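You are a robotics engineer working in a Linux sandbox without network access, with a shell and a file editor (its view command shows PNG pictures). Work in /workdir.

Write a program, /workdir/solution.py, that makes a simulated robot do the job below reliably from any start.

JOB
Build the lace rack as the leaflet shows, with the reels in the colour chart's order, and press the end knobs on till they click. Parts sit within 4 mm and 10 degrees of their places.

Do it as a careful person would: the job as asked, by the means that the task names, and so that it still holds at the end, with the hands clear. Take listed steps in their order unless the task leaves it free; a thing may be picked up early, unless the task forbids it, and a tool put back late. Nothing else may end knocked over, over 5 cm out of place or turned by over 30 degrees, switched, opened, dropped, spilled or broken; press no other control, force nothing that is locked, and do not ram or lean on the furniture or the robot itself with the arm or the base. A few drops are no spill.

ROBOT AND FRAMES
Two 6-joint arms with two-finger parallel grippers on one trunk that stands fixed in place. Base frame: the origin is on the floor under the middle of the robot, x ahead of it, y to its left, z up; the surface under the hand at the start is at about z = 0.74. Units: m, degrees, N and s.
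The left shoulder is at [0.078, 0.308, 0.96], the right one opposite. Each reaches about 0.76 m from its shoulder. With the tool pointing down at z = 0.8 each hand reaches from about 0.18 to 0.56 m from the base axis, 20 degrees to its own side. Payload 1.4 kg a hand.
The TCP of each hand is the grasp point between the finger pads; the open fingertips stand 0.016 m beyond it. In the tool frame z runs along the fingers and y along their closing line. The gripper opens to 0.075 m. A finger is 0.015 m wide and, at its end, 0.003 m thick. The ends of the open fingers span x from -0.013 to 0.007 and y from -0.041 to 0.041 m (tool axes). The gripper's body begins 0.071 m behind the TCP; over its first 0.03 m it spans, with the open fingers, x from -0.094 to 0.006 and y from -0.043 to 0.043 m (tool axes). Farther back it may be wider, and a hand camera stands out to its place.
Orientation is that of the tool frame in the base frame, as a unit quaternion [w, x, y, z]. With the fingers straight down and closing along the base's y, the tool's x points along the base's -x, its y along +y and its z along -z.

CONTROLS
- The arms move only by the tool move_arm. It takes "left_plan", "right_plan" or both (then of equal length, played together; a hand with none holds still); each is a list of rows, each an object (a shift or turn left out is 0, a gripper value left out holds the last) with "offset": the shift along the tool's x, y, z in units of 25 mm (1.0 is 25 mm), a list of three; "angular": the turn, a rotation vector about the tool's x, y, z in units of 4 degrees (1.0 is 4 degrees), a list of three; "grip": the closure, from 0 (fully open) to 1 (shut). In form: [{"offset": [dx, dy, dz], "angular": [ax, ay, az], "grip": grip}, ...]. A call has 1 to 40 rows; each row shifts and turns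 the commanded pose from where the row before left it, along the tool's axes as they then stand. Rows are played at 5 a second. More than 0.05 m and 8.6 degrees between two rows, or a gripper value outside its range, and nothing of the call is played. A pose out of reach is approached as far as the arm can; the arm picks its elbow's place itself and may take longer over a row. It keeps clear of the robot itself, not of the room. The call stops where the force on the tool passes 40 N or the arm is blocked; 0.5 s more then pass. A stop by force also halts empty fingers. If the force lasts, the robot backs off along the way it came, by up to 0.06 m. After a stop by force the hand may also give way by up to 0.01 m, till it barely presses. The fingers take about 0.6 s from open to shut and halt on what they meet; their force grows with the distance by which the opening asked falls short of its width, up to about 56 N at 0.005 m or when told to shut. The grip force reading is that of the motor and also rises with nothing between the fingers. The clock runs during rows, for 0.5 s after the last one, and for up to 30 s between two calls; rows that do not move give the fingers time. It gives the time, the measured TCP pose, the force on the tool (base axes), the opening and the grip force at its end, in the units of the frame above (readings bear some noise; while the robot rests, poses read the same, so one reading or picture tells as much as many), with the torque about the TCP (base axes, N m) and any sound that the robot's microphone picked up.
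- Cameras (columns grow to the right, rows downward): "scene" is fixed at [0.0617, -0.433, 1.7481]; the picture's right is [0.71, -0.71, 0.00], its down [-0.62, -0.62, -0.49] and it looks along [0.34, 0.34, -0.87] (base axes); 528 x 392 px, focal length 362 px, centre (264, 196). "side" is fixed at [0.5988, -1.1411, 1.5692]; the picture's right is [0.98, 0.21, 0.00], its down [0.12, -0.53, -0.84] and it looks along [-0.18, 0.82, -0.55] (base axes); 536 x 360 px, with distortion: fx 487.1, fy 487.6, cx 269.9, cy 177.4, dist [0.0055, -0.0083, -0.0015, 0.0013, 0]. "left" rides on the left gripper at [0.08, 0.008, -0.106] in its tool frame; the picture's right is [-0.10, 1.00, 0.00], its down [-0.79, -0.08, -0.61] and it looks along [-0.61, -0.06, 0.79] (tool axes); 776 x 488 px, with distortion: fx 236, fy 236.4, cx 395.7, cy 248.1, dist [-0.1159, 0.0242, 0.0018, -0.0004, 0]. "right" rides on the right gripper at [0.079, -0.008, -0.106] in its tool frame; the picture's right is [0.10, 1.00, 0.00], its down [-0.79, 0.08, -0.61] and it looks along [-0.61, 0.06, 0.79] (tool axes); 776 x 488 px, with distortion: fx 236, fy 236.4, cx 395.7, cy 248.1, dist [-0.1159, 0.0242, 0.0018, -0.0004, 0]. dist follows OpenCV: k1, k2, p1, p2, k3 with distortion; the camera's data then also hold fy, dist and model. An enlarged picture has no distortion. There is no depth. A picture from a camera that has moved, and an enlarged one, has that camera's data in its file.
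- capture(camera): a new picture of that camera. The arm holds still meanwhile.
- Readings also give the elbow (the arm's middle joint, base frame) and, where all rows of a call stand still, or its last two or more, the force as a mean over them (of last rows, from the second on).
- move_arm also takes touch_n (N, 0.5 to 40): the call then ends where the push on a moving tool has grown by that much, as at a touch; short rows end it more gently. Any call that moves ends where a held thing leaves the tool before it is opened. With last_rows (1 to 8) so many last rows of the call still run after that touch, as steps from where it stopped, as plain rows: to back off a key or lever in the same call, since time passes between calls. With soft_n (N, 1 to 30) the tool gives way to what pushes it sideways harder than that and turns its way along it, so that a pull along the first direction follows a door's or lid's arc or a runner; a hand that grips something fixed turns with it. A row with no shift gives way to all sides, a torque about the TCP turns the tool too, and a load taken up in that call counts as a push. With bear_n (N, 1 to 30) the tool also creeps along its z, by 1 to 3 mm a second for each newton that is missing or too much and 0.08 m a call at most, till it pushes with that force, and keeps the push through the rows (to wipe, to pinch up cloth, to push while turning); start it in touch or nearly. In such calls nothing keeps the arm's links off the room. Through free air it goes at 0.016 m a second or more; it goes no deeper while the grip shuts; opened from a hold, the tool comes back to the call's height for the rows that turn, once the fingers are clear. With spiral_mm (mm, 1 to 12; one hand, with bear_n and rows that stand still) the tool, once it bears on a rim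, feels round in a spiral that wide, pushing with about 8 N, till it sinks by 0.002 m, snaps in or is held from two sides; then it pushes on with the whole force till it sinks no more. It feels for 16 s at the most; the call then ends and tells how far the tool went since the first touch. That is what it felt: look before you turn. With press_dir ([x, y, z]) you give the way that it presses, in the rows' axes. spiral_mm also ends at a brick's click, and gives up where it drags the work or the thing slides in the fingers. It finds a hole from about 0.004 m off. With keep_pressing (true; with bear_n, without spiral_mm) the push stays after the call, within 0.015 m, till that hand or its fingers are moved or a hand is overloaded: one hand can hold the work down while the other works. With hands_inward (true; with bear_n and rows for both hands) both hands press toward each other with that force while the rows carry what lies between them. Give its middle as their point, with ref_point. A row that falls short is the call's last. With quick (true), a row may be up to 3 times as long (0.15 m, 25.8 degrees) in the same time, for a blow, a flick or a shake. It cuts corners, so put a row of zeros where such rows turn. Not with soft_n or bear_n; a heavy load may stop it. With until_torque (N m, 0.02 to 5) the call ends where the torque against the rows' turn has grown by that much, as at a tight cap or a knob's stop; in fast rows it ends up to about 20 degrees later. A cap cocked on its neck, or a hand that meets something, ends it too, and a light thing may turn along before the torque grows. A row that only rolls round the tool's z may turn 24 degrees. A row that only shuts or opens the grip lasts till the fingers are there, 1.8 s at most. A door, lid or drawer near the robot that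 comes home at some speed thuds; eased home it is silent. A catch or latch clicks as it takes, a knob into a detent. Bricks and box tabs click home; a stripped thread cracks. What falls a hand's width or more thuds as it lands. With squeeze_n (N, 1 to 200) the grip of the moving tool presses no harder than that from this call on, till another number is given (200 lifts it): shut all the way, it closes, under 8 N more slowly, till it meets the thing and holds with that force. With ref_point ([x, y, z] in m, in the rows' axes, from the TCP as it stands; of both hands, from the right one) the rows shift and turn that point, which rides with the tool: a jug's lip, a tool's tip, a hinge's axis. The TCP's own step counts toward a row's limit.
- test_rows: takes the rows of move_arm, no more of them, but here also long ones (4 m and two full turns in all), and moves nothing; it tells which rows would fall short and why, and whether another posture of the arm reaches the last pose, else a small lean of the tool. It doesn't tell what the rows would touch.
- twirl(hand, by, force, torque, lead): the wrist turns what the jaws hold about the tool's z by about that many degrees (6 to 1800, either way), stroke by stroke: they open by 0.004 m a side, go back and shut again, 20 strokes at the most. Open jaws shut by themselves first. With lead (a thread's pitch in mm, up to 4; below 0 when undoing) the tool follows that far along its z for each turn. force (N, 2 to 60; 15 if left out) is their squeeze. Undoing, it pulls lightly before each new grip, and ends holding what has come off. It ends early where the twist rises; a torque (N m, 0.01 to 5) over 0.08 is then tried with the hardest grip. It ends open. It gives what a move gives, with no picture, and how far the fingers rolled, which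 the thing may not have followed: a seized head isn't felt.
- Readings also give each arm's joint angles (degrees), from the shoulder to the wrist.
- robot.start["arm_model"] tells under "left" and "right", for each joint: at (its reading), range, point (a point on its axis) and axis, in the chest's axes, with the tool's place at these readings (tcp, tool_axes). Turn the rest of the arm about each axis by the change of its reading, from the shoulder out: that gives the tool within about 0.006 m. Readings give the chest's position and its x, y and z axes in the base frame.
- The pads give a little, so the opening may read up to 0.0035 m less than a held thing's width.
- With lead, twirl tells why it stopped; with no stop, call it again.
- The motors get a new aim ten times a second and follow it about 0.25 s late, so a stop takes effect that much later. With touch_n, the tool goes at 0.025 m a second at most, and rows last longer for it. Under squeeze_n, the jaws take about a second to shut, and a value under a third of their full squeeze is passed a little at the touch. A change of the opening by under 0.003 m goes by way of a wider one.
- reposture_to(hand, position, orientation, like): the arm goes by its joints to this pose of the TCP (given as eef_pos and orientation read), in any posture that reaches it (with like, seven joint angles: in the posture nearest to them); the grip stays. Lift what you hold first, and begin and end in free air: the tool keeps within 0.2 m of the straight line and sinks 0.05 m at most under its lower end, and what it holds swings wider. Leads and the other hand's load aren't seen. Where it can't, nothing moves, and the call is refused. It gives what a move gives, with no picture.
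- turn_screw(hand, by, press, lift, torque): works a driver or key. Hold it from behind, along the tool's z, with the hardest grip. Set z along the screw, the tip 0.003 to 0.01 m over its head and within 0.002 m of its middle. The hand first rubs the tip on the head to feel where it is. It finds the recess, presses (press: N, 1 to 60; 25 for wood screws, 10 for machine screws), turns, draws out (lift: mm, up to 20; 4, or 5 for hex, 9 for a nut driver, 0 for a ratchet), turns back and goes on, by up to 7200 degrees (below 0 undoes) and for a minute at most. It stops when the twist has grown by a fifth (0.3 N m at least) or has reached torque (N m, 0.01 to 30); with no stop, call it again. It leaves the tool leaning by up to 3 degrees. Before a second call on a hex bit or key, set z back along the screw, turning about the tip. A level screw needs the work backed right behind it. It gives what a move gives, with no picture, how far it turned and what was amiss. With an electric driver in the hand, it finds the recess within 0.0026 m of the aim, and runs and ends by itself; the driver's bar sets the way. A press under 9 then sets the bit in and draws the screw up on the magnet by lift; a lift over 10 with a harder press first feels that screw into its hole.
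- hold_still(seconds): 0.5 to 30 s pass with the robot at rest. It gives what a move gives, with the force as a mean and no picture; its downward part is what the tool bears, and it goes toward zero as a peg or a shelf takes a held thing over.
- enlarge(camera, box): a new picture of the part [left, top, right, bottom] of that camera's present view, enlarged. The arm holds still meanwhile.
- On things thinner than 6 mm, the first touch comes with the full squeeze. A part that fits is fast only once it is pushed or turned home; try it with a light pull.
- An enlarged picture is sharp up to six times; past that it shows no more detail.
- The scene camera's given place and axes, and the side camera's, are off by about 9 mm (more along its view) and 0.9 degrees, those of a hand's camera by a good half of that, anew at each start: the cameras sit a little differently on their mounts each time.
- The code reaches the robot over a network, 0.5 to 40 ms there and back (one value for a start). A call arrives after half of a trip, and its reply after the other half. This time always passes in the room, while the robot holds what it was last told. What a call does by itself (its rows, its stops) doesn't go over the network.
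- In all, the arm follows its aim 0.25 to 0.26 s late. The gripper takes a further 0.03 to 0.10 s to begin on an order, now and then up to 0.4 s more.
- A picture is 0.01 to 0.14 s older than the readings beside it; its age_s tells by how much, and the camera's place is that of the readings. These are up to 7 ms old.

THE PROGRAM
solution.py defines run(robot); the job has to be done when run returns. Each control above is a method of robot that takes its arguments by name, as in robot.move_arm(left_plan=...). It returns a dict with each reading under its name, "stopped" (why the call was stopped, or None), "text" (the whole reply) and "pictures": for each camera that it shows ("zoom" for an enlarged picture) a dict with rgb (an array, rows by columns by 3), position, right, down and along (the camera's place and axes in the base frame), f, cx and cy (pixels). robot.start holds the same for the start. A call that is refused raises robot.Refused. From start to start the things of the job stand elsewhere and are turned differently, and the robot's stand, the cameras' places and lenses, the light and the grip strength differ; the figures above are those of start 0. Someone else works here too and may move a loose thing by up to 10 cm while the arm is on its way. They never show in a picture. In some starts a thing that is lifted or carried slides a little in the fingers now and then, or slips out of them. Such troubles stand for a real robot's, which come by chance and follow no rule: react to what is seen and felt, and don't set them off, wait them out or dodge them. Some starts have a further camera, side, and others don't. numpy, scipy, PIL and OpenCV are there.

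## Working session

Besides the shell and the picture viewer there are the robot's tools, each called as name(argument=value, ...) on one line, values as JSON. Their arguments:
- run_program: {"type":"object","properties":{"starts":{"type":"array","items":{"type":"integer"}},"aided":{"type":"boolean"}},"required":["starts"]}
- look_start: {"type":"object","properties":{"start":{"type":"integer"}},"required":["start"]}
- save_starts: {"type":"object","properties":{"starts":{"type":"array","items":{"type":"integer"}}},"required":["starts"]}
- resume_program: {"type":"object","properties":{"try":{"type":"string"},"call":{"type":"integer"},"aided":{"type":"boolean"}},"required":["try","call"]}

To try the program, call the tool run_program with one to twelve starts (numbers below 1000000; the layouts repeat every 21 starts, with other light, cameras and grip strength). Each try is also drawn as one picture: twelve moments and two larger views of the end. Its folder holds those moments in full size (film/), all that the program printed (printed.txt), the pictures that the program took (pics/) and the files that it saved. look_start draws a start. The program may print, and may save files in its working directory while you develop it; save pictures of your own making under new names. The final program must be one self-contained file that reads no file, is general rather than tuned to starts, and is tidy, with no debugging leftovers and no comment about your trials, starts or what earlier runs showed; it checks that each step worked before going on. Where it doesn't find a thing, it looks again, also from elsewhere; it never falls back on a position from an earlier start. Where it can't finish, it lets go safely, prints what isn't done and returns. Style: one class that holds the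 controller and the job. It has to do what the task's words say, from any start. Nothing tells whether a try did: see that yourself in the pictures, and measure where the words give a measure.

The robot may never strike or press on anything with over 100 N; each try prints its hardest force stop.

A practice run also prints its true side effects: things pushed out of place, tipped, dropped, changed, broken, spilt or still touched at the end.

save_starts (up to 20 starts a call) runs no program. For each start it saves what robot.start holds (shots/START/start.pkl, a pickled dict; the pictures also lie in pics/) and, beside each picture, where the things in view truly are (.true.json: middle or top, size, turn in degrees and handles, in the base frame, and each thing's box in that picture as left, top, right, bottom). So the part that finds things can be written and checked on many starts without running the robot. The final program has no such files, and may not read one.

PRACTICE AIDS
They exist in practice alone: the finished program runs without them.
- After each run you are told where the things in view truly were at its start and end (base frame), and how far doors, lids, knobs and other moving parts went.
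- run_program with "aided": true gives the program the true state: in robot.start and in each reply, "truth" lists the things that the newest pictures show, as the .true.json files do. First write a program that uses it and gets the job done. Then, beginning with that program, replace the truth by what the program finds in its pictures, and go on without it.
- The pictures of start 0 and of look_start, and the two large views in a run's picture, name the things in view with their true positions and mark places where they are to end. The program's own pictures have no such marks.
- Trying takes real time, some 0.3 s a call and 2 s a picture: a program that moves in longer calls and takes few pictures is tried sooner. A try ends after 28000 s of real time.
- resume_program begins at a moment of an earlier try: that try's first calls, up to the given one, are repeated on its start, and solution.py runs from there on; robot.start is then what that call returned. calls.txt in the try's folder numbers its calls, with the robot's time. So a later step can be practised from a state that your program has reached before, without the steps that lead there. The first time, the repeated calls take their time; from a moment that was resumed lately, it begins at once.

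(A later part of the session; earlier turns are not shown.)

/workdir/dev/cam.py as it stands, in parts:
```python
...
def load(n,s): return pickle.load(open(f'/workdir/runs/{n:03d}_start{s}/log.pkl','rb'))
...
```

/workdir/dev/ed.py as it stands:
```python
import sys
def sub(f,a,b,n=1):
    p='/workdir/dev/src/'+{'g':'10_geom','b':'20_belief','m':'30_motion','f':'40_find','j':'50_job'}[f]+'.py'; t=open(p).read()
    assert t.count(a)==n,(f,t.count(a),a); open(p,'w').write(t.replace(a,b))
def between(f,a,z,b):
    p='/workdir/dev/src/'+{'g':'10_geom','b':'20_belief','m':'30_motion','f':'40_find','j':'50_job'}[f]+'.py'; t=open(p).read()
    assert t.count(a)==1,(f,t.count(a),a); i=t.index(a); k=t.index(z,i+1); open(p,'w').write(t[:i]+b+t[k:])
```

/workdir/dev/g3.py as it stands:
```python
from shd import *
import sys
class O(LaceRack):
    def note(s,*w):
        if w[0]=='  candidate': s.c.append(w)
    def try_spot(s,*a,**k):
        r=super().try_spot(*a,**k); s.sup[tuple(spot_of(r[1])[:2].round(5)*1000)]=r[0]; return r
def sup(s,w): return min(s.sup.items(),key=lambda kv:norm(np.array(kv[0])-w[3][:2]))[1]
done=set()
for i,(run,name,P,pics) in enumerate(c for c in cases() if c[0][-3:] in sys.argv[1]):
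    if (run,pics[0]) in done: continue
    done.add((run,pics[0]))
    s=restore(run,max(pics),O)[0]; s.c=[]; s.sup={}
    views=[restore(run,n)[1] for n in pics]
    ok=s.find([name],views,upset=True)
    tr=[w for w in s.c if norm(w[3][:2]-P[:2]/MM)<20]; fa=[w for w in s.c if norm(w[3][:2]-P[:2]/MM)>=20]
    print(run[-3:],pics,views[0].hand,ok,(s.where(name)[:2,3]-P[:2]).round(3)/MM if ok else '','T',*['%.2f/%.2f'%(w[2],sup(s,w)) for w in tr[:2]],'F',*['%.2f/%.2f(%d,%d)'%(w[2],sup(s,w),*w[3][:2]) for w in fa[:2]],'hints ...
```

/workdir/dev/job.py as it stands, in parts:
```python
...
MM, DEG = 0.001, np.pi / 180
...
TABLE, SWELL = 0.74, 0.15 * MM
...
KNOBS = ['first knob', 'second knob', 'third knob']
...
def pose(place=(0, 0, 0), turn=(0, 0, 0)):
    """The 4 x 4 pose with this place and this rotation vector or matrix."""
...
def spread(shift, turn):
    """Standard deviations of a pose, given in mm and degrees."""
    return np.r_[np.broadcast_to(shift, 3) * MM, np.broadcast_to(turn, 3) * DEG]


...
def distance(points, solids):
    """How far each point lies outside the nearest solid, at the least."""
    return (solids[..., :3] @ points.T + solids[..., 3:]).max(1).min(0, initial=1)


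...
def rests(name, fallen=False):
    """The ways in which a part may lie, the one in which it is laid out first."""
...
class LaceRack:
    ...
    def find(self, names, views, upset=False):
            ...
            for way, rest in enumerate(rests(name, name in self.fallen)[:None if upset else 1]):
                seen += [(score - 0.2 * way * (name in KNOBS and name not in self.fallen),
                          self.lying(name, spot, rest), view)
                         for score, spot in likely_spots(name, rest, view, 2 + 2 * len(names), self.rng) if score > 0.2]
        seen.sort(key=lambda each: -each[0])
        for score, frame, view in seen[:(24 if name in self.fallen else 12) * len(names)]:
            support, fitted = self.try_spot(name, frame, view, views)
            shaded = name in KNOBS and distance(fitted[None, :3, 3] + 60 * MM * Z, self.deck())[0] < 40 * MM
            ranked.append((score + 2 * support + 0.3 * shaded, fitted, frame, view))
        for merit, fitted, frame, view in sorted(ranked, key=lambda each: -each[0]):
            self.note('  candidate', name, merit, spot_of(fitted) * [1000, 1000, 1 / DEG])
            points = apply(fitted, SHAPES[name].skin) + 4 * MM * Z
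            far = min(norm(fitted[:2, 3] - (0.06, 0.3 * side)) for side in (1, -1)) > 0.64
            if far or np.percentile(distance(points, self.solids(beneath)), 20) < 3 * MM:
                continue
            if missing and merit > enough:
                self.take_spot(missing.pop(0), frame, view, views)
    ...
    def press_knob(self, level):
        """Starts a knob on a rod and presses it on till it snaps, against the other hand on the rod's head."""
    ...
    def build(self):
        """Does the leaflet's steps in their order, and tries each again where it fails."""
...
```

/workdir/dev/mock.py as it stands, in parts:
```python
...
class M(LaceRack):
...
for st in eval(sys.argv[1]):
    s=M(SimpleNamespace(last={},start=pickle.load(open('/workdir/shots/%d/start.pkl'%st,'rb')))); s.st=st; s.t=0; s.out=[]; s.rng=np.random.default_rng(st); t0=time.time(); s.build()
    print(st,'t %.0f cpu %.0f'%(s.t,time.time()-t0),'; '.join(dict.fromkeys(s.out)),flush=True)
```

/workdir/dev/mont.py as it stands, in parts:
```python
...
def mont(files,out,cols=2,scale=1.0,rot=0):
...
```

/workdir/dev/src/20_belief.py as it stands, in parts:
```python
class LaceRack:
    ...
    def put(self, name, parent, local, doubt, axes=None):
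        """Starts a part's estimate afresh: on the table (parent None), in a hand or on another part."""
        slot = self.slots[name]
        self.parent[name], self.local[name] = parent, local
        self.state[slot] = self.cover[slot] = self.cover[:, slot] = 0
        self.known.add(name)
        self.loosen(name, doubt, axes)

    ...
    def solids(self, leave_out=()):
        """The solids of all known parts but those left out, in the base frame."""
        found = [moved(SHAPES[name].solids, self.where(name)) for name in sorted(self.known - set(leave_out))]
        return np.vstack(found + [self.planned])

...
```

```bash
cd /workdir/dev; python3 - <<'E'
from ed import *
sub('f',"0.3 * shaded","0.4 * shaded")
E
python3 build.py check; export PYTHONPATH=.:$PYTHONPATH OMP_NUM_THREADS=1; (python3 g3.py 242,244,248,269 > /tmp/a & python3 g3.py 263,265 > /tmp/b; wait); cat /tmp/a /tmp/b | grep -v " T F" | cut -c1-100
cat > g6.py <<'E'
import sys; L=eval(sys.argv[1]); sys.argv=['x','()']
exec(open('mock.py').read())
import os
class Stop(Exception): pass
class A(M):
    def fit_knob(s,l): raise Stop
EDGE={0:.235,1:.19,2:.205,4:.24,5:.24,6:.245,7:.185,8:.185,9:.185,10:.23,11:.215,12:.29,13:.205,14:.19,15:.24,16:.24,17:.2,18:.24,19:.25}
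for st in L:
    f='/tmp/rack%d.pkl'%st
    if not os.path.exists(f):
        s=A(SimpleNamespace(last={},Refused=KeyError,start=pickle.load(open('/workdir/shots/%d/start.pkl'%st,'rb')))); s.st=st; s.t=0; s.out=[]; s.rng=np.random.default_rng(st)
        try: s.build()
        except Stop: pass
        pickle.dump(s.__dict__,open(f,'wb'))
    for x in (185,200,225):
        for y in (-150,-100,-60,0,50):
            s=M.__new__(M); s.__dict__.update(pickle.load(open(f,'rb'))); s.out=[]; s.step=''; s.t=0; s.edge=EDGE[st]
            s.put('deck',None,pose(.008*X),spread(1,1))
            if distance(np.array([[x*MM,y*MM,.743]]),s.solids([KNOBS[0]]))[0]<.025: continue
            s.put(KNOBS[0],None,pose((x*MM,y*MM,TABLE))@rests(KNOBS[0])[0],spread(1,1))
            try: s.press_knob(0); r='ok'
            except Trouble as e: r=str(e)
            print(st,x,y,r,'t%.0f'%s.t,'; '.join(dict.fromkeys(s.out))[:150],flush=True)
E
time (python3 g6.py '(17,13)' > /tmp/a & python3 g6.py '(11,8)' > /tmp/b; wait); cat /tmp/a /tmp/b
```

```text
242 [29, 30, 31] left True [-1. -4.] T 1.86/0.45 1.72/0.39 F 2.02/0.74(468,435) 1.66/0.46(163,104) h
242 [32, 33, 34, 35] left True [  2. 269.] T 2.04/0.53 2.01/0.54 F 2.24/0.58(194,354) 2.16/0.58(194,
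242 [39, 40, 41, 42] right True [  1. 275.] T 2.03/0.53 1.97/0.53 F 2.27/0.65(194,360) 1.70/0.46(193
242 [46, 47, 48, 49] left True [  1. 269.] T 2.08/0.55 2.06/0.56 F 2.31/0.64(193,354) 2.28/0.63(193,
242 [50, 51, 52, 53] right True [-1.  1.] T 2.07/0.56 1.66/0.45 F 1.38/0.50(711,-198) 1.36/0.39(712,
242 [54, 55, 56] left False  T 1.80/0.40 1.73/0.36 F 1.64/0.47(192,353) 1.39/0.39(176,110) hints 5
244 [22, 23, 24] right True [2. 1.] T 2.22/0.60 2.20/0.63 F 2.12/0.76(201,135) 1.62/0.64(653,-118) h
244 [25, 26, 27, 28] left True [ 2. -0.] T 2.11/0.57 2.03/0.58 F 1.64/0.52(652,235) 1.61/0.49(656,23
244 [32, 33, 34] right True [1. 0.] T 2.50/0.73 2.42/0.74 F 2.01/0.57(197,133) 1.95/0.64(198,135) hi
244 [40, 41, 42] left True [-1. -1.] T 2.24/0.63 2.22/0.64 F 2.14/0.69(197,131) 2.09/0.69(197,131) h
248 [25, 26, 27] right True [1. 3.] T 2.35/0.67 2.25/0.62 F 1.28/0.42(598,-255) 1.15/0.47(609,-255) 
248 [33, 34, 35] left True [-1. -1.] T 2.31/0.64 2.19/0.62 F 2.12/0.62(188,-67) 2.01/0.60(186,-68) h
269 [28, 29, 30] left True [-1. -2.] T 2.41/0.65 2.30/0.66 F 2.17/0.72(261,269) 2.15/0.72(261,269) h
263 [22, 23, 24] right True [1. 2.] T 2.00/0.53 1.89/0.48 F 1.41/0.44(637,-66) 1.32/0.47(667,-94) hi
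263 [25, 26, 27, 28] left True [ 2. -2.] T 2.10/0.59 2.06/0.58 F 1.56/0.52(654,299) 1.52/0.49(656,29
263 [35, 36, 37, 38] right True [ 3. -3.] T 2.07/0.57 1.56/0.38 F 1.79/0.71(634,-71) 1.75/0.58(630,-
263 [42, 43, 44] right True [ 3. -0.] T 1.92/0.49 1.86/0.44 F 1.21/0.40(452,-155) 1.15/0.44(480,-160
263 [45, 46, 47, 48] left True [ 1. -3.] T 2.13/0.65 F 1.61/0.48(660,278) 1.51/0.47(628,433) hints 3
263 [49, 50, 51, 52] right True [1. 0.] T 2.03/0.56 2.00/0.56 F 1.56/0.57(715,-182) 1.50/0.48(655,-1
263 [53, 54, 55] right False  T 1.75/0.43 1.67/0.48 F 1.30/0.43(478,-161) 1.26/0.44(480,-160) hints 
263 [61, 62, 63] left True [-0. -3.] T 2.02/0.51 1.95/0.49 F 2.03/0.63(188,-71) 2.02/0.62(188,-71) h
263 [64, 65, 66, 67] left True [ 1. -1.] T 2.20/0.62 2.15/0.63 F 1.57/0.52(652,299) 1.56/0.52(652,29
263 [71, 72, 73, 74] right True [-0.  1.] T 2.15/0.59 2.14/0.59 F 1.65/0.62(717,-192) 1.62/0.49(631,
263 [78, 79, 80] left True [-1. -2.] T 2.02/0.50 1.92/0.45 F 2.07/0.61(187,-69) 1.79/0.53(186,-71) h
263 [81, 82, 83, 84] left True [-0. -1.] T 2.19/0.59 2.09/0.58 F 1.43/0.46(613,293) 1.42/0.43(662,27
263 [85, 86, 87, 88] right True [-0.  2.] T 2.43/0.70 1.94/0.56 F 1.67/0.61(718,-192) 1.65/0.61(719,
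263 [89, 90, 91] left True [-1. -1.] T 2.06/0.51 1.93/0.46 F 1.89/0.58(188,-69) 1.67/0.50(187,-70) h
265 [22, 23, 24] right True [2. 1.] T 2.19/0.57 2.11/0.57 F 1.66/0.69(200,134) 1.29/0.40(651,-114) h
265 [25, 26, 27, 28] left True [ 1. -1.] T 2.24/0.64 2.16/0.64 F 1.61/0.55(608,234) 1.60/0.52(651,23
265 [29, 30, 31] right True [-1. -0.] T 2.29/0.66 2.27/0.62 F 1.79/0.54(197,134) 1.74/0.54(197,134) 
265 [38, 39, 40, 41] right True [ 2. -0.] T 2.38/0.72 2.35/0.70 F 1.66/0.49(774,-252) 1.65/0.58(780,
265 [47, 48, 49] left True [-1. -1.] T 2.42/0.69 2.35/0.69 F 1.93/0.78(198,131) 1.54/0.45(186,-66) h
17 185 -150 ok t42 
17 185 -100 ok t43 
17 185 -60 ok t43 
17 185 0 ok t65 :PICK 0.51; k305,-105; :set_down room -5 green at 0/14
17 185 50 ok t77 :PICK -0.16; :take room 0 upright at 20/21; :take limb 8; :pick limb 6; k320,-105; :set_down room -7 upright at 0/33
17 200 -150 ok t43 
17 200 -100 ok t43 
17 200 -60 ok t43 
17 200 0 ok t67 :PICK -0.07; :take lee -1; :pick lee -0; k290,-105
17 200 50 ok t76 :PICK -0.24; :pick limb 8; k320,-105; :set_down room -7 yellow at 0/28
17 225 -150 ok t42 
17 225 -100 ok t42 
17 225 -60 ok t43 
17 225 0 ok t74 k305,-105
17 225 50 ok t73 k305,-105
13 185 -150 ok t44 
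13 185 -100 ok t43 
13 185 -60 ok t43 
13 185 0 ok t72 k515,-60
13 185 50 the left hand cannot get at the first knob t12 :PICK -0.85
13 200 -150 ok t44 
13 200 -100 ok t43 
13 200 -60 ok t43 
13 200 0 ok t44 
13 200 50 the left hand cannot get at the first knob t12 :PICK -0.88
13 225 -150 ok t43 
13 225 -100 ok t43 
13 225 -60 ok t43 
11 185 -150 ok t43 
11 185 -100 ok t43 
11 185 -60 ok t43 
11 185 0 ok t77 k305,-75
11 185 50 the left hand cannot get at the first knob t12 :PICK -0.85
11 200 -100 ok t43 
11 200 -60 ok t43 
11 200 0 ok t43 
11 200 50 the left hand cannot get at the first knob t12 :PICK -0.88
11 225 -100 ok t43 
8 185 -150 ok t42 
8 185 -100 ok t43 
8 185 -60 ok t43 
8 185 0 ok t65 :PICK 0.51; k305,-105; :set_down room -5 green at 0/14
8 185 50 ok t77 :PICK -0.16; :take room 0 upright at 20/21; :take limb 8; :pick limb 6; k320,-105; :set_down room -7 upright at 0/33
8 200 -150 ok t43 
8 200 -100 ok t43 
8 200 -60 ok t43 
8 200 0 ok t67 :PICK -0.07; :take lee -1; :pick lee -0; :knob to 0.54; k260,-90
8 200 50 ok t76 :PICK -0.24; :pick limb 8; k320,-105; :set_down room -7 yellow at 0/28
8 225 -150 ok t42 
8 225 -100 ok t42 
8 225 -60 ok t43 
8 225 0 ok t74 k305,-105
8 225 50 ok t73 k305,-105
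real	0m51.051s
user	1m38.749s
sys	0m1.950s
```

```bash
cd /workdir/dev; python3 build.py final; mkdir -p src_041; cp src/* src_041/; cp ../solution.py solution_041_final.py; diff solution_039_final.py ../solution.py; awk 'length>120' ../solution.py | wc -l; grep -n "note(\|\.true(\|debug\|pickle\|open(" ../solution.py; python3 -m pyflakes ../solution.py 2>&1 | head
```

```text
42c42
<          'grey': (-0.03, 0.09, -0.29)}
---
>          'grey': (-0.03, 0.09, -0.29), 'walnut in shade': (0.17, -0.11, -1.25)}
44c44
<           **dict.fromkeys(KNOBS, ['walnut']), **{reel: [reel] for reel in REELS},
---
>           **dict.fromkeys(KNOBS, ['walnut', 'walnut in shade']), **{reel: [reel] for reel in REELS},
808a809,811
>     def deck(self):
>         return moved(SHAPES['deck'].solids, self.where('deck'))
> 
1169a1173,1174
>         deck = moved(self.deck(), pose(15 * MM * X))
>         views = [view for view in views if view is first or not hidden(frame[None, :3, 3], view.camera[:3, 3], deck)]
1209c1214
<         may lean on something, or be back where it was taken from.
---
>         may lean on something, or be back where it was taken from. In the shade of the deck a knob shows less well.
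1228c1233,1234
<             ranked.append((score + 2 * support, fitted, frame, view))
---
>             shaded = name in KNOBS and distance(fitted[None, :3, 3] + 60 * MM * Z, self.deck())[0] < 40 * MM
>             ranked.append((score + 2 * support + 0.4 * shaded, fitted, frame, view))
1277c1283
<         alike = likeness(self.tints_at(view, points) - self.arms[view.hand].table, FINISH[name])
---
>         alike = likeness(self.tints_at(view, points) - self.arms[view.hand].table, FINISH[name][:1])
0
python3.13: No module named pyflakes
```

run_program(starts=[279,280,281,282,283,284,285,286,287,288,289,290])

```text
start 279: the program ran to its end; ended at 921 s after 690 calls; force stops 0; side effects: none; picture: runs/041_start279/film.png
truly, at the start (base frame, m): rack base middle [0.412, 0.119, 0.757], turned -180.0 degrees; stepped upright middle [0.46, 0.601, 0.824], turned -110.0 degrees; brass rod middle [0.524, 0.391, 0.764], turned -5.0 degrees; lace reel middle [0.572, -0.184, 0.776], turned 90.0 degrees; lace reel middle [0.54, -0.289, 0.776], turned 90.0 degrees; lace reel middle [0.399, -0.131, 0.776], turned 90.0 degrees; lace reel middle [0.367, -0.236, 0.776], turned 90.0 degrees; brass rod middle [0.58, 0.386, 0.764], turned 175.0 degrees; lace reel middle [0.383, -0.184, 0.776], turned 90.0 degrees; lace reel middle [0.501, -0.105, 0.776], turned 90.0 degrees; lace reel middle [0.469, -0.21, 0.776], turned 90.0 degrees; lace reel middle [0.453, -0.263, 0.776], turned 90.0 degrees; brass rod middle [0.634, 0.382, 0.764], turned -5.0 degrees; lace reel middle [0.415, -0.079, 0.776], turned 90.0 degrees; lace reel middle [0.556, -0.236, 0.776], turned 90.0 degrees; lace reel middle [0.485, -0.157, 0.776], turned 90.0 degrees
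truly, at the end (base frame, m): rack base middle [0.367, 0.088, 0.757], turned -99.0 degrees; stepped upright middle [0.374, 0.134, 0.836], turned -99.0 degrees; brass rod middle [0.295, 0.114, 0.818], turned 1.0 degrees; lace reel middle [0.296, 0.122, 0.818], turned 79.0 degrees; lace reel middle [0.294, 0.104, 0.817], turned 82.0 degrees; lace reel middle [0.29, 0.086, 0.816], turned 79.0 degrees; lace reel middle [0.287, 0.068, 0.815], turned 79.0 degrees; brass rod middle [0.368, 0.102, 0.853], turned 168.0 degrees; lace reel middle [0.37, 0.11, 0.853], turned -4.0 degrees; lace reel middle [0.367, 0.092, 0.852], turned -2.0 degrees; lace reel middle [0.364, 0.074, 0.851], turned -5.0 degrees; lace reel middle [0.361, 0.056, 0.85], turned 81.0 degrees; brass rod middle [0.443, 0.09, 0.888], turned 161.0 degrees; lace reel middle [0.444, 0.098, 0.888], turned -5.0 degrees; lace reel middle [0.441, 0.08, 0.887], turned -5.0 degrees; lace reel middle [0.439, 0.062, 0.886], turned -5.0 degrees
the upright: the left hand cannot get at the upright
The lace rack is built.

start 280: the program ran to its end; ended at 889 s after 681 calls; force stops 0; side effects: none; picture: runs/041_start280/film.png
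truly, at the start (base frame, m): rack base middle [0.358, -0.05, 0.757], turned 178.0 degrees; stepped upright middle [0.475, 0.382, 0.824], turned -84.0 degrees; brass rod middle [0.349, 0.17, 0.764], turned -3.0 degrees; lace reel middle [0.483, -0.321, 0.776], turned 90.0 degrees; lace reel middle [0.498, -0.43, 0.776], turned 90.0 degrees; lace reel middle [0.305, -0.346, 0.776], turned 90.0 degrees; lace reel middle [0.32, -0.455, 0.776], turned 90.0 degrees; brass rod middle [0.405, 0.167, 0.764], turned 177.0 degrees; lace reel middle [0.312, -0.401, 0.776], turned 90.0 degrees; lace reel middle [0.386, -0.279, 0.776], turned 90.0 degrees; lace reel middle [0.402, -0.388, 0.776], turned 90.0 degrees; lace reel middle [0.409, -0.443, 0.776], turned 90.0 degrees; brass rod middle [0.459, 0.165, 0.764], turned -3.0 degrees; lace reel middle [0.297, -0.292, 0.776], turned 90.0 degrees; lace reel middle [0.491, -0.376, 0.776], turned 90.0 degrees; lace reel middle [0.394, -0.334, 0.776], turned 90.0 degrees
truly, at the end (base frame, m): rack base middle [0.399, -0.029, 0.757], turned -102.0 degrees; stepped upright middle [0.409, 0.017, 0.836], turned -102.0 degrees; brass rod middle [0.329, 0.001, 0.818], turned -3.0 degrees; lace reel middle [0.331, 0.009, 0.818], turned 76.0 degrees; lace reel middle [0.327, -0.009, 0.817], turned 78.0 degrees; lace reel middle [0.323, -0.027, 0.816], turned 76.0 degrees; lace reel middle [0.32, -0.045, 0.815], turned 79.0 degrees; brass rod middle [0.403, -0.015, 0.853], turned 158.0 degrees; lace reel middle [0.404, -0.008, 0.853], turned -8.0 degrees; lace reel middle [0.4, -0.025, 0.852], turned -8.0 degrees; lace reel middle [0.397, -0.043, 0.851], turned -8.0 degrees; lace reel middle [0.393, -0.061, 0.85], turned 76.0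 degrees; brass rod middle [0.476, -0.032, 0.888], turned -2.0 degrees; lace reel middle [0.478, -0.024, 0.887], turned -8.0 degrees; lace reel middle [0.474, -0.042, 0.887], turned -8.0 degrees; lace reel middle [0.47, -0.059, 0.886], turned -8.0 degrees
the upright: the arm stopped: stopped in row 7 (left hand): the arm was blocked; the commanded pose is now the measured one
the first knob: the first knob is not where it was
The lace rack is built.

start 281: the program ran to its end; ended at 935 s after 703 calls; force stops 0; side effects: none; picture: runs/041_start281/film.png
truly, at the start (base frame, m): rack base middle [0.507, 0.049, 0.757], turned -17.0 degrees; stepped upright middle [0.473, 0.441, 0.824], turned -105.0 degrees; brass rod middle [0.444, 0.28, 0.764], turned 6.0 degrees; lace reel middle [0.48, -0.268, 0.776], turned 90.0 degrees; lace reel middle [0.485, -0.378, 0.776], turned 90.0 degrees; lace reel middle [0.301, -0.276, 0.776], turned 90.0 degrees; lace reel middle [0.305, -0.386, 0.776], turned 90.0 degrees; brass rod middle [0.5, 0.286, 0.764], turned -173.0 degrees; lace reel middle [0.303, -0.331, 0.776], turned 90.0 degrees; lace reel middle [0.388, -0.217, 0.776], turned 90.0 degrees; lace reel middle [0.393, -0.327, 0.776], turned 90.0 degrees; lace reel middle [0.395, -0.382, 0.776], turned 90.0 degrees; brass rod middle [0.554, 0.292, 0.764], turned 6.0 degrees; lace reel middle [0.298, -0.221, 0.776], turned 90.0 degrees; lace reel middle [0.483, -0.323, 0.776], turned 90.0 degrees; lace reel middle [0.39, -0.272, 0.776], turned 90.0 degrees
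truly, at the end (base frame, m): rack base middle [0.419, -0.01, 0.757], turned -101.0 degrees; stepped upright middle [0.427, 0.036, 0.836], turned -101.0 degrees; brass rod middle [0.347, 0.018, 0.818], turned -1.0 degrees; lace reel middle [0.349, 0.025, 0.817], turned 81.0 degrees; lace reel middle [0.345, 0.008, 0.817], turned 81.0 degrees; lace reel middle [0.342, -0.01, 0.816], turned -6.0 degrees; lace reel middle [0.338, -0.028, 0.815], turned -6.0 degrees; brass rod middle [0.421, 0.004, 0.853], turned 159.0 degrees; lace reel middle [0.422, 0.012, 0.853], turned -6.0 degrees; lace reel middle [0.419, -0.006, 0.852], turned -6.0 degrees; lace reel middle [0.416, -0.024, 0.851], turned 80.0 degrees; lace reel middle [0.412, -0.042, 0.85], turned -7.0 degrees; brass rod middle [0.495, -0.01, 0.888], turned -1.0 degrees; lace reel middle [0.497, -0.002, 0.887], turned -6.0 degrees; lace reel middle [0.493, -0.02, 0.887], turned -6.0 degrees; lace reel middle [0.489, -0.038, 0.886], turned 0.0 degrees
The lace rack is built.

start 282: the program ran to its end; ended at 863 s after 660 calls; force stops 0; side effects: none; picture: runs/041_start282/film.png
truly, at the start (base frame, m): rack base middle [0.38, -0.097, 0.757], turned -117.0 degrees; stepped upright middle [0.454, 0.385, 0.824], turned -91.0 degrees; brass rod middle [0.251, 0.201, 0.764], turned 25.0 degrees; lace reel middle [0.488, -0.387, 0.776], turned 90.0 degrees; lace reel middle [0.463, -0.495, 0.776], turned 90.0 degrees; lace reel middle [0.312, -0.347, 0.776], turned 90.0 degrees; lace reel middle [0.288, -0.455, 0.776], turned 90.0 degrees; brass rod middle [0.302, 0.225, 0.764], turned -155.0 degrees; lace reel middle [0.3, -0.401, 0.776], turned 90.0 degrees; lace reel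 middle [0.412, -0.314, 0.776], turned 90.0 degrees; lace reel middle [0.388, -0.421, 0.776], turned 90.0 degrees; lace reel middle [0.375, -0.475, 0.776], turned 90.0 degrees; brass rod middle [0.35, 0.248, 0.764], turned 25.0 degrees; lace reel middle [0.324, -0.294, 0.776], turned 90.0 degrees; lace reel middle [0.475, -0.441, 0.776], turned 90.0 degrees; lace reel middle [0.4, -0.367, 0.776], turned 90.0 degrees
truly, at the end (base frame, m): rack base middle [0.419, -0.013, 0.757], turned -107.0 degrees; stepped upright middle [0.433, 0.032, 0.836], turned -107.0 degrees; brass rod middle [0.352, 0.022, 0.818], turned -14.0 degrees; lace reel middle [0.354, 0.03, 0.817], turned 72.0 degrees; lace reel middle [0.349, 0.013, 0.817], turned 71.0 degrees; lace reel middle [0.343, -0.004, 0.816], turned 71.0 degrees; lace reel middle [0.338, -0.022, 0.815], turned 72.0 degrees; brass rod middle [0.423, 0.0, 0.853], turned -14.0 degrees; lace reel middle [0.425, 0.008, 0.852], turned -12.0 degrees; lace reel middle [0.419, -0.009, 0.852], turned -12.0 degrees; lace reel middle [0.415, -0.027, 0.851], turned -12.0 degrees; lace reel middle [0.409, -0.044, 0.85], turned 74.0 degrees; brass rod middle [0.495, -0.022, 0.888], turned -16.0 degrees; lace reel middle [0.497, -0.014, 0.887], turned -12.0 degrees; lace reel middle [0.492, -0.031, 0.887], turned -11.0 degrees; lace reel middle [0.487, -0.049, 0.886], turned -12.0 degrees
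The lace rack is built.

start 283: the program ran to its end; ended at 838 s after 646 calls; force stops 0; side effects: none; picture: runs/041_start283/film.png
truly, at the start (base frame, m): rack base middle [0.515, -0.062, 0.757], turned 175.0 degrees; stepped upright middle [0.407, 0.402, 0.824], turned -53.0 degrees; brass rod middle [0.492, 0.178, 0.764], turned -9.0 degrees; lace reel middle [0.511, -0.302, 0.776], turned 0.0 degrees; lace reel middle [0.515, -0.412, 0.776], turned 0.0 degrees; lace reel middle [0.331, -0.309, 0.776], turned 0.0 degrees; lace reel middle [0.335, -0.418, 0.776], turned 0.0 degrees; brass rod middle [0.548, 0.169, 0.764], turned 171.0 degrees; lace reel middle [0.333, -0.364, 0.776], turned 0.0 degrees; lace reel middle [0.419, -0.25, 0.776], turned 0.0 degrees; lace reel middle [0.423, -0.36, 0.776], turned 0.0 degrees; lace reel middle [0.425, -0.415, 0.776], turned 0.0 degrees; brass rod middle [0.601, 0.161, 0.764], turned -9.0 degrees; lace reel middle [0.329, -0.254, 0.776], turned 0.0 degrees; lace reel middle [0.513, -0.357, 0.776], turned 0.0 degrees; lace reel middle [0.421, -0.305, 0.776], turned 0.0 degrees
truly, at the end (base frame, m): rack base middle [0.415, -0.02, 0.757], turned -110.0 degrees; stepped upright middle [0.431, 0.024, 0.836], turned -110.0 degrees; brass rod middle [0.349, 0.02, 0.818], turned -11.0 degrees; lace reel middle [0.352, 0.027, 0.817], turned 68.0 degrees; lace reel middle [0.345, 0.01, 0.817], turned 68.0 degrees; lace reel middle [0.339, -0.007, 0.816], turned 67.0 degrees; lace reel middle [0.333, -0.024, 0.815], turned 69.0 degrees; brass rod middle [0.42, -0.007, 0.853], turned 149.0 degrees; lace reel middle [0.423, 0.0, 0.852], turned -16.0 degrees; lace reel middle [0.416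, -0.016, 0.852], turned 33.0 degrees; lace reel middle [0.41, -0.033, 0.851], turned -9.0 degrees; lace reel middle [0.403, -0.05, 0.85], turned 69.0 degrees; brass rod middle [0.49, -0.033, 0.888], turned -10.0 degrees; lace reel middle [0.493, -0.025, 0.888], turned -16.0 degrees; lace reel middle [0.487, -0.042, 0.887], turned -16.0 degrees; lace reel middle [0.48, -0.059, 0.886], turned -16.0 degrees
The lace rack is built.

start 284: the program ran to its end; ended at 1053 s after 788 calls; force stops 0; side effects: none; picture: runs/041_start284/film.png
truly, at the start (base frame, m): rack base middle [0.388, 0.07, 0.757], turned 110.0 degrees; stepped upright middle [0.36, 0.482, 0.824], turned -123.0 degrees; brass rod middle [0.397, 0.328, 0.764], turned 0.0 degrees; lace reel middle [0.443, -0.244, 0.776], turned 90.0 degrees; lace reel middle [0.446, -0.354, 0.776], turned 90.0 degrees; lace reel middle [0.263, -0.249, 0.776], turned 90.0 degrees; lace reel middle [0.266, -0.359, 0.776], turned 90.0 degrees; brass rod middle [0.453, 0.328, 0.764], turned -180.0 degrees; lace reel middle [0.265, -0.304, 0.776], turned 90.0 degrees; lace reel middle [0.351, -0.192, 0.776], turned 90.0 degrees; lace reel middle [0.355, -0.302, 0.776], turned 90.0 degrees; lace reel middle [0.356, -0.357, 0.776], turned 90.0 degrees; brass rod middle [0.507, 0.327, 0.764], turned 0.0 degrees; lace reel middle [0.261, -0.194, 0.776], turned 90.0 degrees; lace reel middle [0.445, -0.299, 0.776], turned 90.0 degrees; lace reel middle [0.353, -0.247, 0.776], turned 90.0 degrees
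truly, at the end (base frame, m): rack base middle [0.383, 0.013, 0.757], turned -109.0 degrees; stepped upright middle [0.398, 0.057, 0.836], turned -109.0 degrees; brass rod middle [0.316, 0.051, 0.818], turned -9.0 degrees; lace reel middle [0.319, 0.058, 0.817], turned 73.0 degrees; lace reel middle [0.313, 0.041, 0.817], turned 73.0 degrees; lace reel middle [0.307, 0.024, 0.816], turned -14.0 degrees; lace reel middle [0.301, 0.007, 0.815], turned -6.0 degrees; lace reel middle [0.39, 0.033, 0.852], turned -14.0 degrees; lace reel middle [0.384, 0.016, 0.852], turned 15.0 degrees; lace reel middle [0.378, -0.001, 0.851], turned 21.0 degrees; lace reel middle [0.372, -0.018, 0.85], turned -14.0 degrees; lace reel middle [0.461, 0.01, 0.888], turned -16.0 degrees; lace reel middle [0.454, -0.007, 0.887], turned -15.0 degrees; lace reel middle [0.449, -0.024, 0.886], turned -15.0 degrees; lace reel middle [0.443, -0.041, 0.885], turned -15.0 degrees; end knob middle [0.366, -0.036, 0.85], turned -17.0 degrees
The lace rack is built.

start 285: the program ran to its end; ended at 926 s after 710 calls; force stops 0; side effects: none; picture: runs/041_start285/film.png
truly, at the start (base frame, m): rack base middle [0.537, 0.052, 0.757], turned 5.0 degrees; stepped upright middle [0.488, 0.554, 0.824], turned -70.0 degrees; brass rod middle [0.583, 0.363, 0.764], turned 8.0 degrees; lace reel middle [0.575, -0.213, 0.776], turned 90.0 degrees; lace reel middle [0.612, -0.317, 0.776], turned 90.0 degrees; lace reel middle [0.405, -0.274, 0.776], turned 90.0 degrees; lace reel middle [0.443, -0.378, 0.776], turned 90.0 degrees; brass rod middle [0.639, 0.371, 0.764], turned -172.0 degrees; lace reel middle [0.424, -0.326, 0.776], turned 90.0 degrees; lace reel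 middle [0.472, -0.192, 0.776], turned 90.0 degrees; lace reel middle [0.509, -0.296, 0.776], turned 90.0 degrees; lace reel middle [0.527, -0.347, 0.776], turned 90.0 degrees; brass rod middle [0.692, 0.378, 0.764], turned 8.0 degrees; lace reel middle [0.387, -0.223, 0.776], turned 90.0 degrees; lace reel middle [0.593, -0.265, 0.776], turned 90.0 degrees; lace reel middle [0.49, -0.244, 0.776], turned 90.0 degrees
truly, at the end (base frame, m): rack base middle [0.417, 0.008, 0.757], turned -99.0 degrees; stepped upright middle [0.425, 0.055, 0.836], turned -99.0 degrees; brass rod middle [0.346, 0.034, 0.818], turned 161.0 degrees; lace reel middle [0.347, 0.042, 0.818], turned 81.0 degrees; lace reel middle [0.344, 0.024, 0.817], turned 167.0 degrees; lace reel middle [0.342, 0.006, 0.816], turned 83.0 degrees; lace reel middle [0.339, -0.012, 0.815], turned 83.0 degrees; brass rod middle [0.42, 0.022, 0.854], turned 168.0 degrees; lace reel middle [0.422, 0.03, 0.853], turned -4.0 degrees; lace reel middle [0.419, 0.012, 0.852], turned 82.0 degrees; lace reel middle [0.416, -0.006, 0.851], turned 81.0 degrees; lace reel middle [0.413, -0.024, 0.85], turned 84.0 degrees; brass rod middle [0.494, 0.011, 0.888], turned -6.0 degrees; lace reel middle [0.496, 0.019, 0.888], turned -5.0 degrees; lace reel middle [0.493, 0.001, 0.887], turned -5.0 degrees; lace reel middle [0.49, -0.017, 0.886], turned -4.0 degrees
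The lace rack is built.

start 286: the program ran to its end; ended at 933 s after 709 calls; force stops 0; side effects: none; picture: runs/041_start286/film.png
truly, at the start (base frame, m): rack base middle [0.398, 0.073, 0.757], turned -50.0 degrees; stepped upright middle [0.445, 0.477, 0.824], turned -97.0 degrees; brass rod middle [0.349, 0.336, 0.764], turned -1.0 degrees; lace reel middle [0.444, -0.195, 0.776], turned 90.0 degrees; lace reel middle [0.49, -0.295, 0.776], turned 90.0 degrees; lace reel middle [0.28, -0.269, 0.776], turned 90.0 degrees; lace reel middle [0.326, -0.369, 0.776], turned 90.0 degrees; brass rod middle [0.405, 0.336, 0.764], turned 180.0 degrees; lace reel middle [0.303, -0.319, 0.776], turned 90.0 degrees; lace reel middle [0.34, -0.182, 0.776], turned 90.0 degrees; lace reel middle [0.385, -0.282, 0.776], turned 90.0 degrees; lace reel middle [0.408, -0.332, 0.776], turned 90.0 degrees; brass rod middle [0.459, 0.335, 0.764], turned -1.0 degrees; lace reel middle [0.258, -0.219, 0.776], turned 90.0 degrees; lace reel middle [0.467, -0.245, 0.776], turned 90.0 degrees; lace reel middle [0.362, -0.232, 0.776], turned 90.0 degrees
truly, at the end (base frame, m): rack base middle [0.38, 0.065, 0.757], turned -93.0 degrees; stepped upright middle [0.383, 0.112, 0.836], turned -93.0 degrees; brass rod middle [0.306, 0.083, 0.818], turned 7.0 degrees; lace reel middle [0.306, 0.091, 0.817], turned 85.0 degrees; lace reel middle [0.305, 0.073, 0.817], turned 6.0 degrees; lace reel middle [0.304, 0.055, 0.816], turned 86.0 degrees; lace reel middle [0.303, 0.037, 0.815], turned 87.0 degrees; brass rod middle [0.381, 0.079, 0.853], turned 167.0 degrees; lace reel middle [0.381, 0.087, 0.852], turned 1.0 degrees; lace reel middle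 [0.38, 0.069, 0.852], turned 86.0 degrees; lace reel middle [0.379, 0.051, 0.851], turned 85.0 degrees; lace reel middle [0.378, 0.033, 0.85], turned 1.0 degrees; brass rod middle [0.456, 0.075, 0.888], turned 7.0 degrees; lace reel middle [0.457, 0.083, 0.888], turned 2.0 degrees; lace reel middle [0.456, 0.065, 0.887], turned 9.0 degrees; lace reel middle [0.455, 0.047, 0.886], turned 88.0 degrees
the first knob: the first knob is not where it was
The lace rack is built.

start 287: the program ran to its end; ended at 869 s after 666 calls; force stops 0; side effects: none; picture: runs/041_start287/film.png
truly, at the start (base frame, m): rack base middle [0.433, 0.144, 0.757], turned 175.0 degrees; stepped upright middle [0.412, 0.536, 0.824], turned -103.0 degrees; brass rod middle [0.42, 0.383, 0.764], turned 2.0 degrees; lace reel middle [0.503, -0.217, 0.776], turned 90.0 degrees; lace reel middle [0.461, -0.318, 0.776], turned 90.0 degrees; lace reel middle [0.337, -0.148, 0.776], turned 90.0 degrees; lace reel middle [0.294, -0.249, 0.776], turned 90.0 degrees; brass rod middle [0.476, 0.385, 0.764], turned -177.0 degrees; lace reel middle [0.316, -0.199, 0.776], turned 90.0 degrees; lace reel middle [0.441, -0.132, 0.776], turned 90.0 degrees; lace reel middle [0.399, -0.233, 0.776], turned 90.0 degrees; lace reel middle [0.378, -0.284, 0.776], turned 90.0 degrees; brass rod middle [0.529, 0.387, 0.764], turned 2.0 degrees; lace reel middle [0.358, -0.097, 0.776], turned 90.0 degrees; lace reel middle [0.482, -0.268, 0.776], turned 90.0 degrees; lace reel middle [0.42, -0.182, 0.776], turned 90.0 degrees
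truly, at the end (base frame, m): rack base middle [0.372, 0.07, 0.757], turned -104.0 degrees; stepped upright middle [0.383, 0.115, 0.836], turned -104.0 degrees; brass rod middle [0.302, 0.102, 0.818], turned -5.0 degrees; lace reel middle [0.304, 0.11, 0.818], turned 76.0 degrees; lace reel middle [0.3, 0.092, 0.817], turned 76.0 degrees; lace reel middle [0.295, 0.075, 0.816], turned 74.0 degrees; lace reel middle [0.291, 0.057, 0.815], turned 76.0 degrees; brass rod middle [0.376, 0.083, 0.854], turned 156.0 degrees; lace reel middle [0.377, 0.091, 0.853], turned -11.0 degrees; lace reel middle [0.373, 0.073, 0.852], turned -10.0 degrees; lace reel middle [0.369, 0.056, 0.851], turned -10.0 degrees; lace reel middle [0.364, 0.039, 0.85], turned 77.0 degrees; brass rod middle [0.448, 0.065, 0.888], turned -4.0 degrees; lace reel middle [0.45, 0.073, 0.888], turned -10.0 degrees; lace reel middle [0.446, 0.056, 0.887], turned -10.0 degrees; lace reel middle [0.441, 0.038, 0.886], turned -11.0 degrees
The lace rack is built.

start 288: the program ran to its end; ended at 871 s after 669 calls; force stops 0; side effects: none; picture: runs/041_start288/film.png
truly, at the start (base frame, m): rack base middle [0.535, 0.046, 0.757], turned -103.0 degrees; stepped upright middle [0.537, 0.444, 0.824], turned -62.0 degrees; brass rod middle [0.431, 0.256, 0.764], turned 7.0 degrees; lace reel middle [0.553, -0.266, 0.776], turned 0.0 degrees; lace reel middle [0.585, -0.371, 0.776], turned 0.0 degrees; lace reel middle [0.381, -0.318, 0.776], turned 0.0 degrees; lace reel middle [0.413, -0.423, 0.776], turned 0.0 degrees; brass rod middle [0.486, 0.263, 0.764], turned -172.0 degrees; lace reel middle [0.397, -0.371, 0.776], turned 0.0 degrees; lace reel middle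 [0.451, -0.239, 0.776], turned 0.0 degrees; lace reel middle [0.483, -0.344, 0.776], turned 0.0 degrees; lace reel middle [0.499, -0.397, 0.776], turned 0.0 degrees; brass rod middle [0.54, 0.27, 0.764], turned 7.0 degrees; lace reel middle [0.365, -0.265, 0.776], turned 0.0 degrees; lace reel middle [0.569, -0.318, 0.776], turned 0.0 degrees; lace reel middle [0.467, -0.292, 0.776], turned 0.0 degrees
truly, at the end (base frame, m): rack base middle [0.394, 0.033, 0.757], turned -98.0 degrees; stepped upright middle [0.4, 0.079, 0.836], turned -98.0 degrees; brass rod middle [0.321, 0.058, 0.818], turned 2.0 degrees; lace reel middle [0.322, 0.065, 0.817], turned 83.0 degrees; lace reel middle [0.319, 0.048, 0.817], turned 83.0 degrees; lace reel middle [0.316, 0.03, 0.816], turned 83.0 degrees; lace reel middle [0.313, 0.012, 0.815], turned 80.0 degrees; brass rod middle [0.395, 0.047, 0.853], turned 161.0 degrees; lace reel middle [0.396, 0.055, 0.852], turned -4.0 degrees; lace reel middle [0.394, 0.037, 0.852], turned -4.0 degrees; lace reel middle [0.391, 0.019, 0.851], turned -4.0 degrees; lace reel middle [0.388, 0.001, 0.85], turned 82.0 degrees; brass rod middle [0.469, 0.036, 0.888], turned 2.0 degrees; lace reel middle [0.47, 0.044, 0.887], turned -4.0 degrees; lace reel middle [0.468, 0.026, 0.887], turned 81.0 degrees; lace reel middle [0.465, 0.008, 0.886], turned -4.0 degrees
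The lace rack is built.

start 289: the program ran to its end; ended at 950 s after 715 calls; force stops 0; side effects: none; picture: runs/041_start289/film.png
truly, at the start (base frame, m): rack base middle [0.455, 0.089, 0.757], turned -151.0 degrees; stepped upright middle [0.498, 0.547, 0.824], turned -101.0 degrees; brass rod middle [0.509, 0.383, 0.764], turned 2.0 degrees; lace reel middle [0.573, -0.251, 0.776], turned 90.0 degrees; lace reel middle [0.567, -0.36, 0.776], turned 90.0 degrees; lace reel middle [0.394, -0.24, 0.776], turned 91.0 degrees; lace reel middle [0.387, -0.349, 0.776], turned 90.0 degrees; brass rod middle [0.565, 0.386, 0.764], turned -177.0 degrees; lace reel middle [0.39, -0.295, 0.776], turned 90.0 degrees; lace reel middle [0.487, -0.19, 0.776], turned 90.0 degrees; lace reel middle [0.48, -0.3, 0.776], turned 90.0 degrees; lace reel middle [0.477, -0.355, 0.776], turned 90.0 degrees; brass rod middle [0.619, 0.388, 0.764], turned 2.0 degrees; lace reel middle [0.397, -0.185, 0.776], turned 90.0 degrees; lace reel middle [0.57, -0.306, 0.776], turned 90.0 degrees; lace reel middle [0.483, -0.245, 0.776], turned 90.0 degrees
truly, at the end (base frame, m): rack base middle [0.375, 0.062, 0.757], turned -101.0 degrees; stepped upright middle [0.383, 0.109, 0.836], turned -101.0 degrees; brass rod middle [0.304, 0.09, 0.818], turned 0.0 degrees; lace reel middle [0.306, 0.098, 0.817], turned 80.0 degrees; lace reel middle [0.302, 0.08, 0.817], turned 78.0 degrees; lace reel middle [0.299, 0.062, 0.816], turned 79.0 degrees; lace reel middle [0.295, 0.045, 0.815], turned 79.0 degrees; brass rod middle [0.377, 0.076, 0.853], turned 159.0 degrees; lace reel middle [0.378, 0.084, 0.852], turned -6.0 degrees; lace reel middle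 [0.375, 0.066, 0.852], turned 77.0 degrees; lace reel middle [0.372, 0.048, 0.851], turned -6.0 degrees; lace reel middle [0.368, 0.031, 0.85], turned -6.0 degrees; brass rod middle [0.451, 0.062, 0.888], turned -1.0 degrees; lace reel middle [0.452, 0.07, 0.887], turned -6.0 degrees; lace reel middle [0.449, 0.052, 0.887], turned -6.0 degrees; lace reel middle [0.446, 0.034, 0.886], turned -7.0 degrees
the second knob: the second knob is not where it was
The lace rack is built.

start 290: the program ran to its end; ended at 921 s after 702 calls; force stops 0; side effects: none; picture: runs/041_start290/film.png
truly, at the start (base frame, m): rack base middle [0.308, 0.006, 0.757], turned 174.0 degrees; stepped upright middle [0.402, 0.48, 0.824], turned -109.0 degrees; brass rod middle [0.41, 0.267, 0.764], turned -15.0 degrees; lace reel middle [0.474, -0.3, 0.776], turned 90.0 degrees; lace reel middle [0.466, -0.41, 0.776], turned 90.0 degrees; lace reel middle [0.294, -0.287, 0.776], turned 92.0 degrees; lace reel middle [0.286, -0.396, 0.776], turned 90.0 degrees; brass rod middle [0.464, 0.253, 0.764], turned 165.0 degrees; lace reel middle [0.29, -0.342, 0.776], turned 90.0 degrees; lace reel middle [0.388, -0.239, 0.776], turned 90.0 degrees; lace reel middle [0.38, -0.348, 0.776], turned 90.0 degrees; lace reel middle [0.376, -0.403, 0.776], turned 90.0 degrees; brass rod middle [0.516, 0.24, 0.764], turned -15.0 degrees; lace reel middle [0.299, -0.232, 0.776], turned 90.0 degrees; lace reel middle [0.47, -0.355, 0.776], turned 90.0 degrees; lace reel middle [0.384, -0.294, 0.776], turned 90.0 degrees
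truly, at the end (base frame, m): rack base middle [0.401, 0.009, 0.757], turned -108.0 degrees; stepped upright middle [0.415, 0.054, 0.836], turned -108.0 degrees; brass rod middle [0.334, 0.045, 0.818], turned -8.0 degrees; lace reel middle [0.336, 0.053, 0.818], turned -12.0 degrees; lace reel middle [0.33, 0.036, 0.817], turned 70.0 degrees; lace reel middle [0.325, 0.018, 0.816], turned 70.0 degrees; lace reel middle [0.319, 0.001, 0.815], turned 69.0 degrees; brass rod middle [0.404, 0.022, 0.853], turned 152.0 degrees; lace reel middle [0.407, 0.03, 0.852], turned -14.0 degrees; lace reel middle [0.401, 0.013, 0.852], turned -14.0 degrees; lace reel middle [0.396, -0.005, 0.851], turned -14.0 degrees; lace reel middle [0.39, -0.021, 0.85], turned 69.0 degrees; brass rod middle [0.477, -0.001, 0.888], turned -8.0 degrees; lace reel middle [0.479, 0.007, 0.888], turned -14.0 degrees; lace reel middle [0.474, -0.01, 0.887], turned -14.0 degrees; lace reel middle [0.468, -0.027, 0.886], turned -14.0 degrees
the third knob: the third knob is not where it was
The lace rack is built.
```

```bash
cd /workdir; ls runs/041_start279 runs/041_start279/film; ls runs/041_start279/pics | tail -12; python3 -c "
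from PIL import Image; print(Image.open('runs/041_start279/film.png').size)"
```

```text
runs/041_start279:
calls.txt
film
film.png
pics
printed.txt
solution.py

runs/041_start279/film:
00_0s.png
01_47s.png
02_84s.png
03_110s.png
04_158s.png
05_219s.png
06_312s.png
07_434s.png
08_598s.png
09_706s.png
10_830s.png
11_921s.png
727_zoom.json
727_zoom.png
729_zoom.json
729_zoom.png
737_zoom.json
737_zoom.png
740_zoom.json
740_zoom.png
741_zoom.json
741_zoom.png
742_zoom.json
742_zoom.png
(1280, 1000)
```

View /workdir/runs/041_start284/film.png

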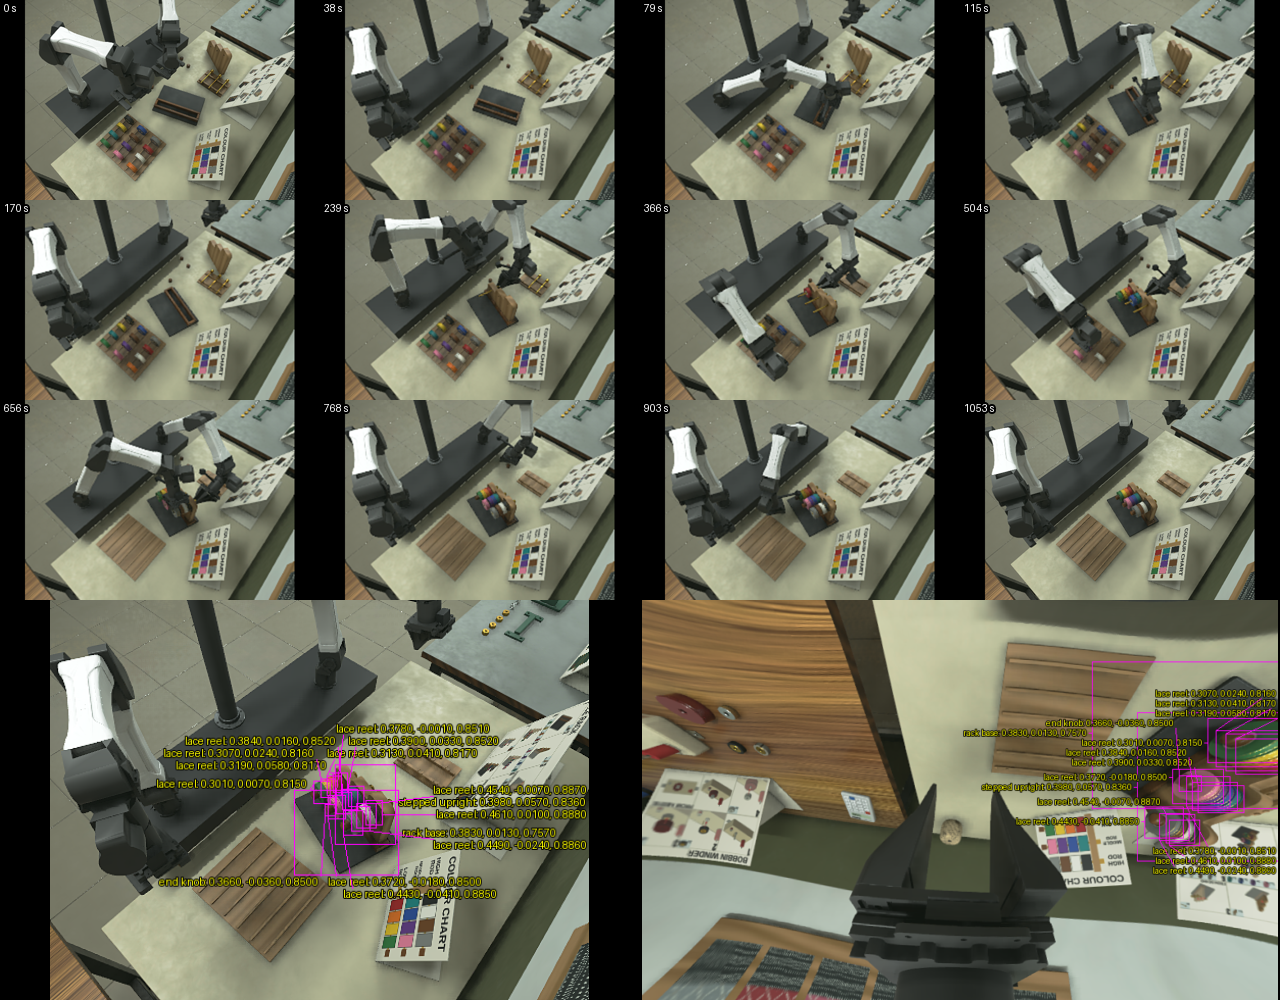

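```bash
cd /workdir/dev; cat > last.py <<'E'
import sys,glob,cv2,numpy as np,mont
from PIL import Image
ims=[]
for d in sorted(glob.glob('/workdir/runs/%s_*'%sys.argv[1])):
    fs=sorted(glob.glob(d+'/pics/*.png'),key=lambda f:int(f.split('/')[-1].split('_')[0]))
    im=cv2.resize(np.array(Image.open(fs[-int(sys.argv[2]) if len(sys.argv)>2 else -1]).convert('RGB').rotate(180)),(600,378),interpolation=cv2.INTER_AREA); cv2.putText(im,d[-3:],(5,25),0,.8,(255,0,0),2); ims.append(im)
mont.mont(ims,'/workdir/pics/m.png',3)
E
python3 last.py 041
```

```text
(no output)
```

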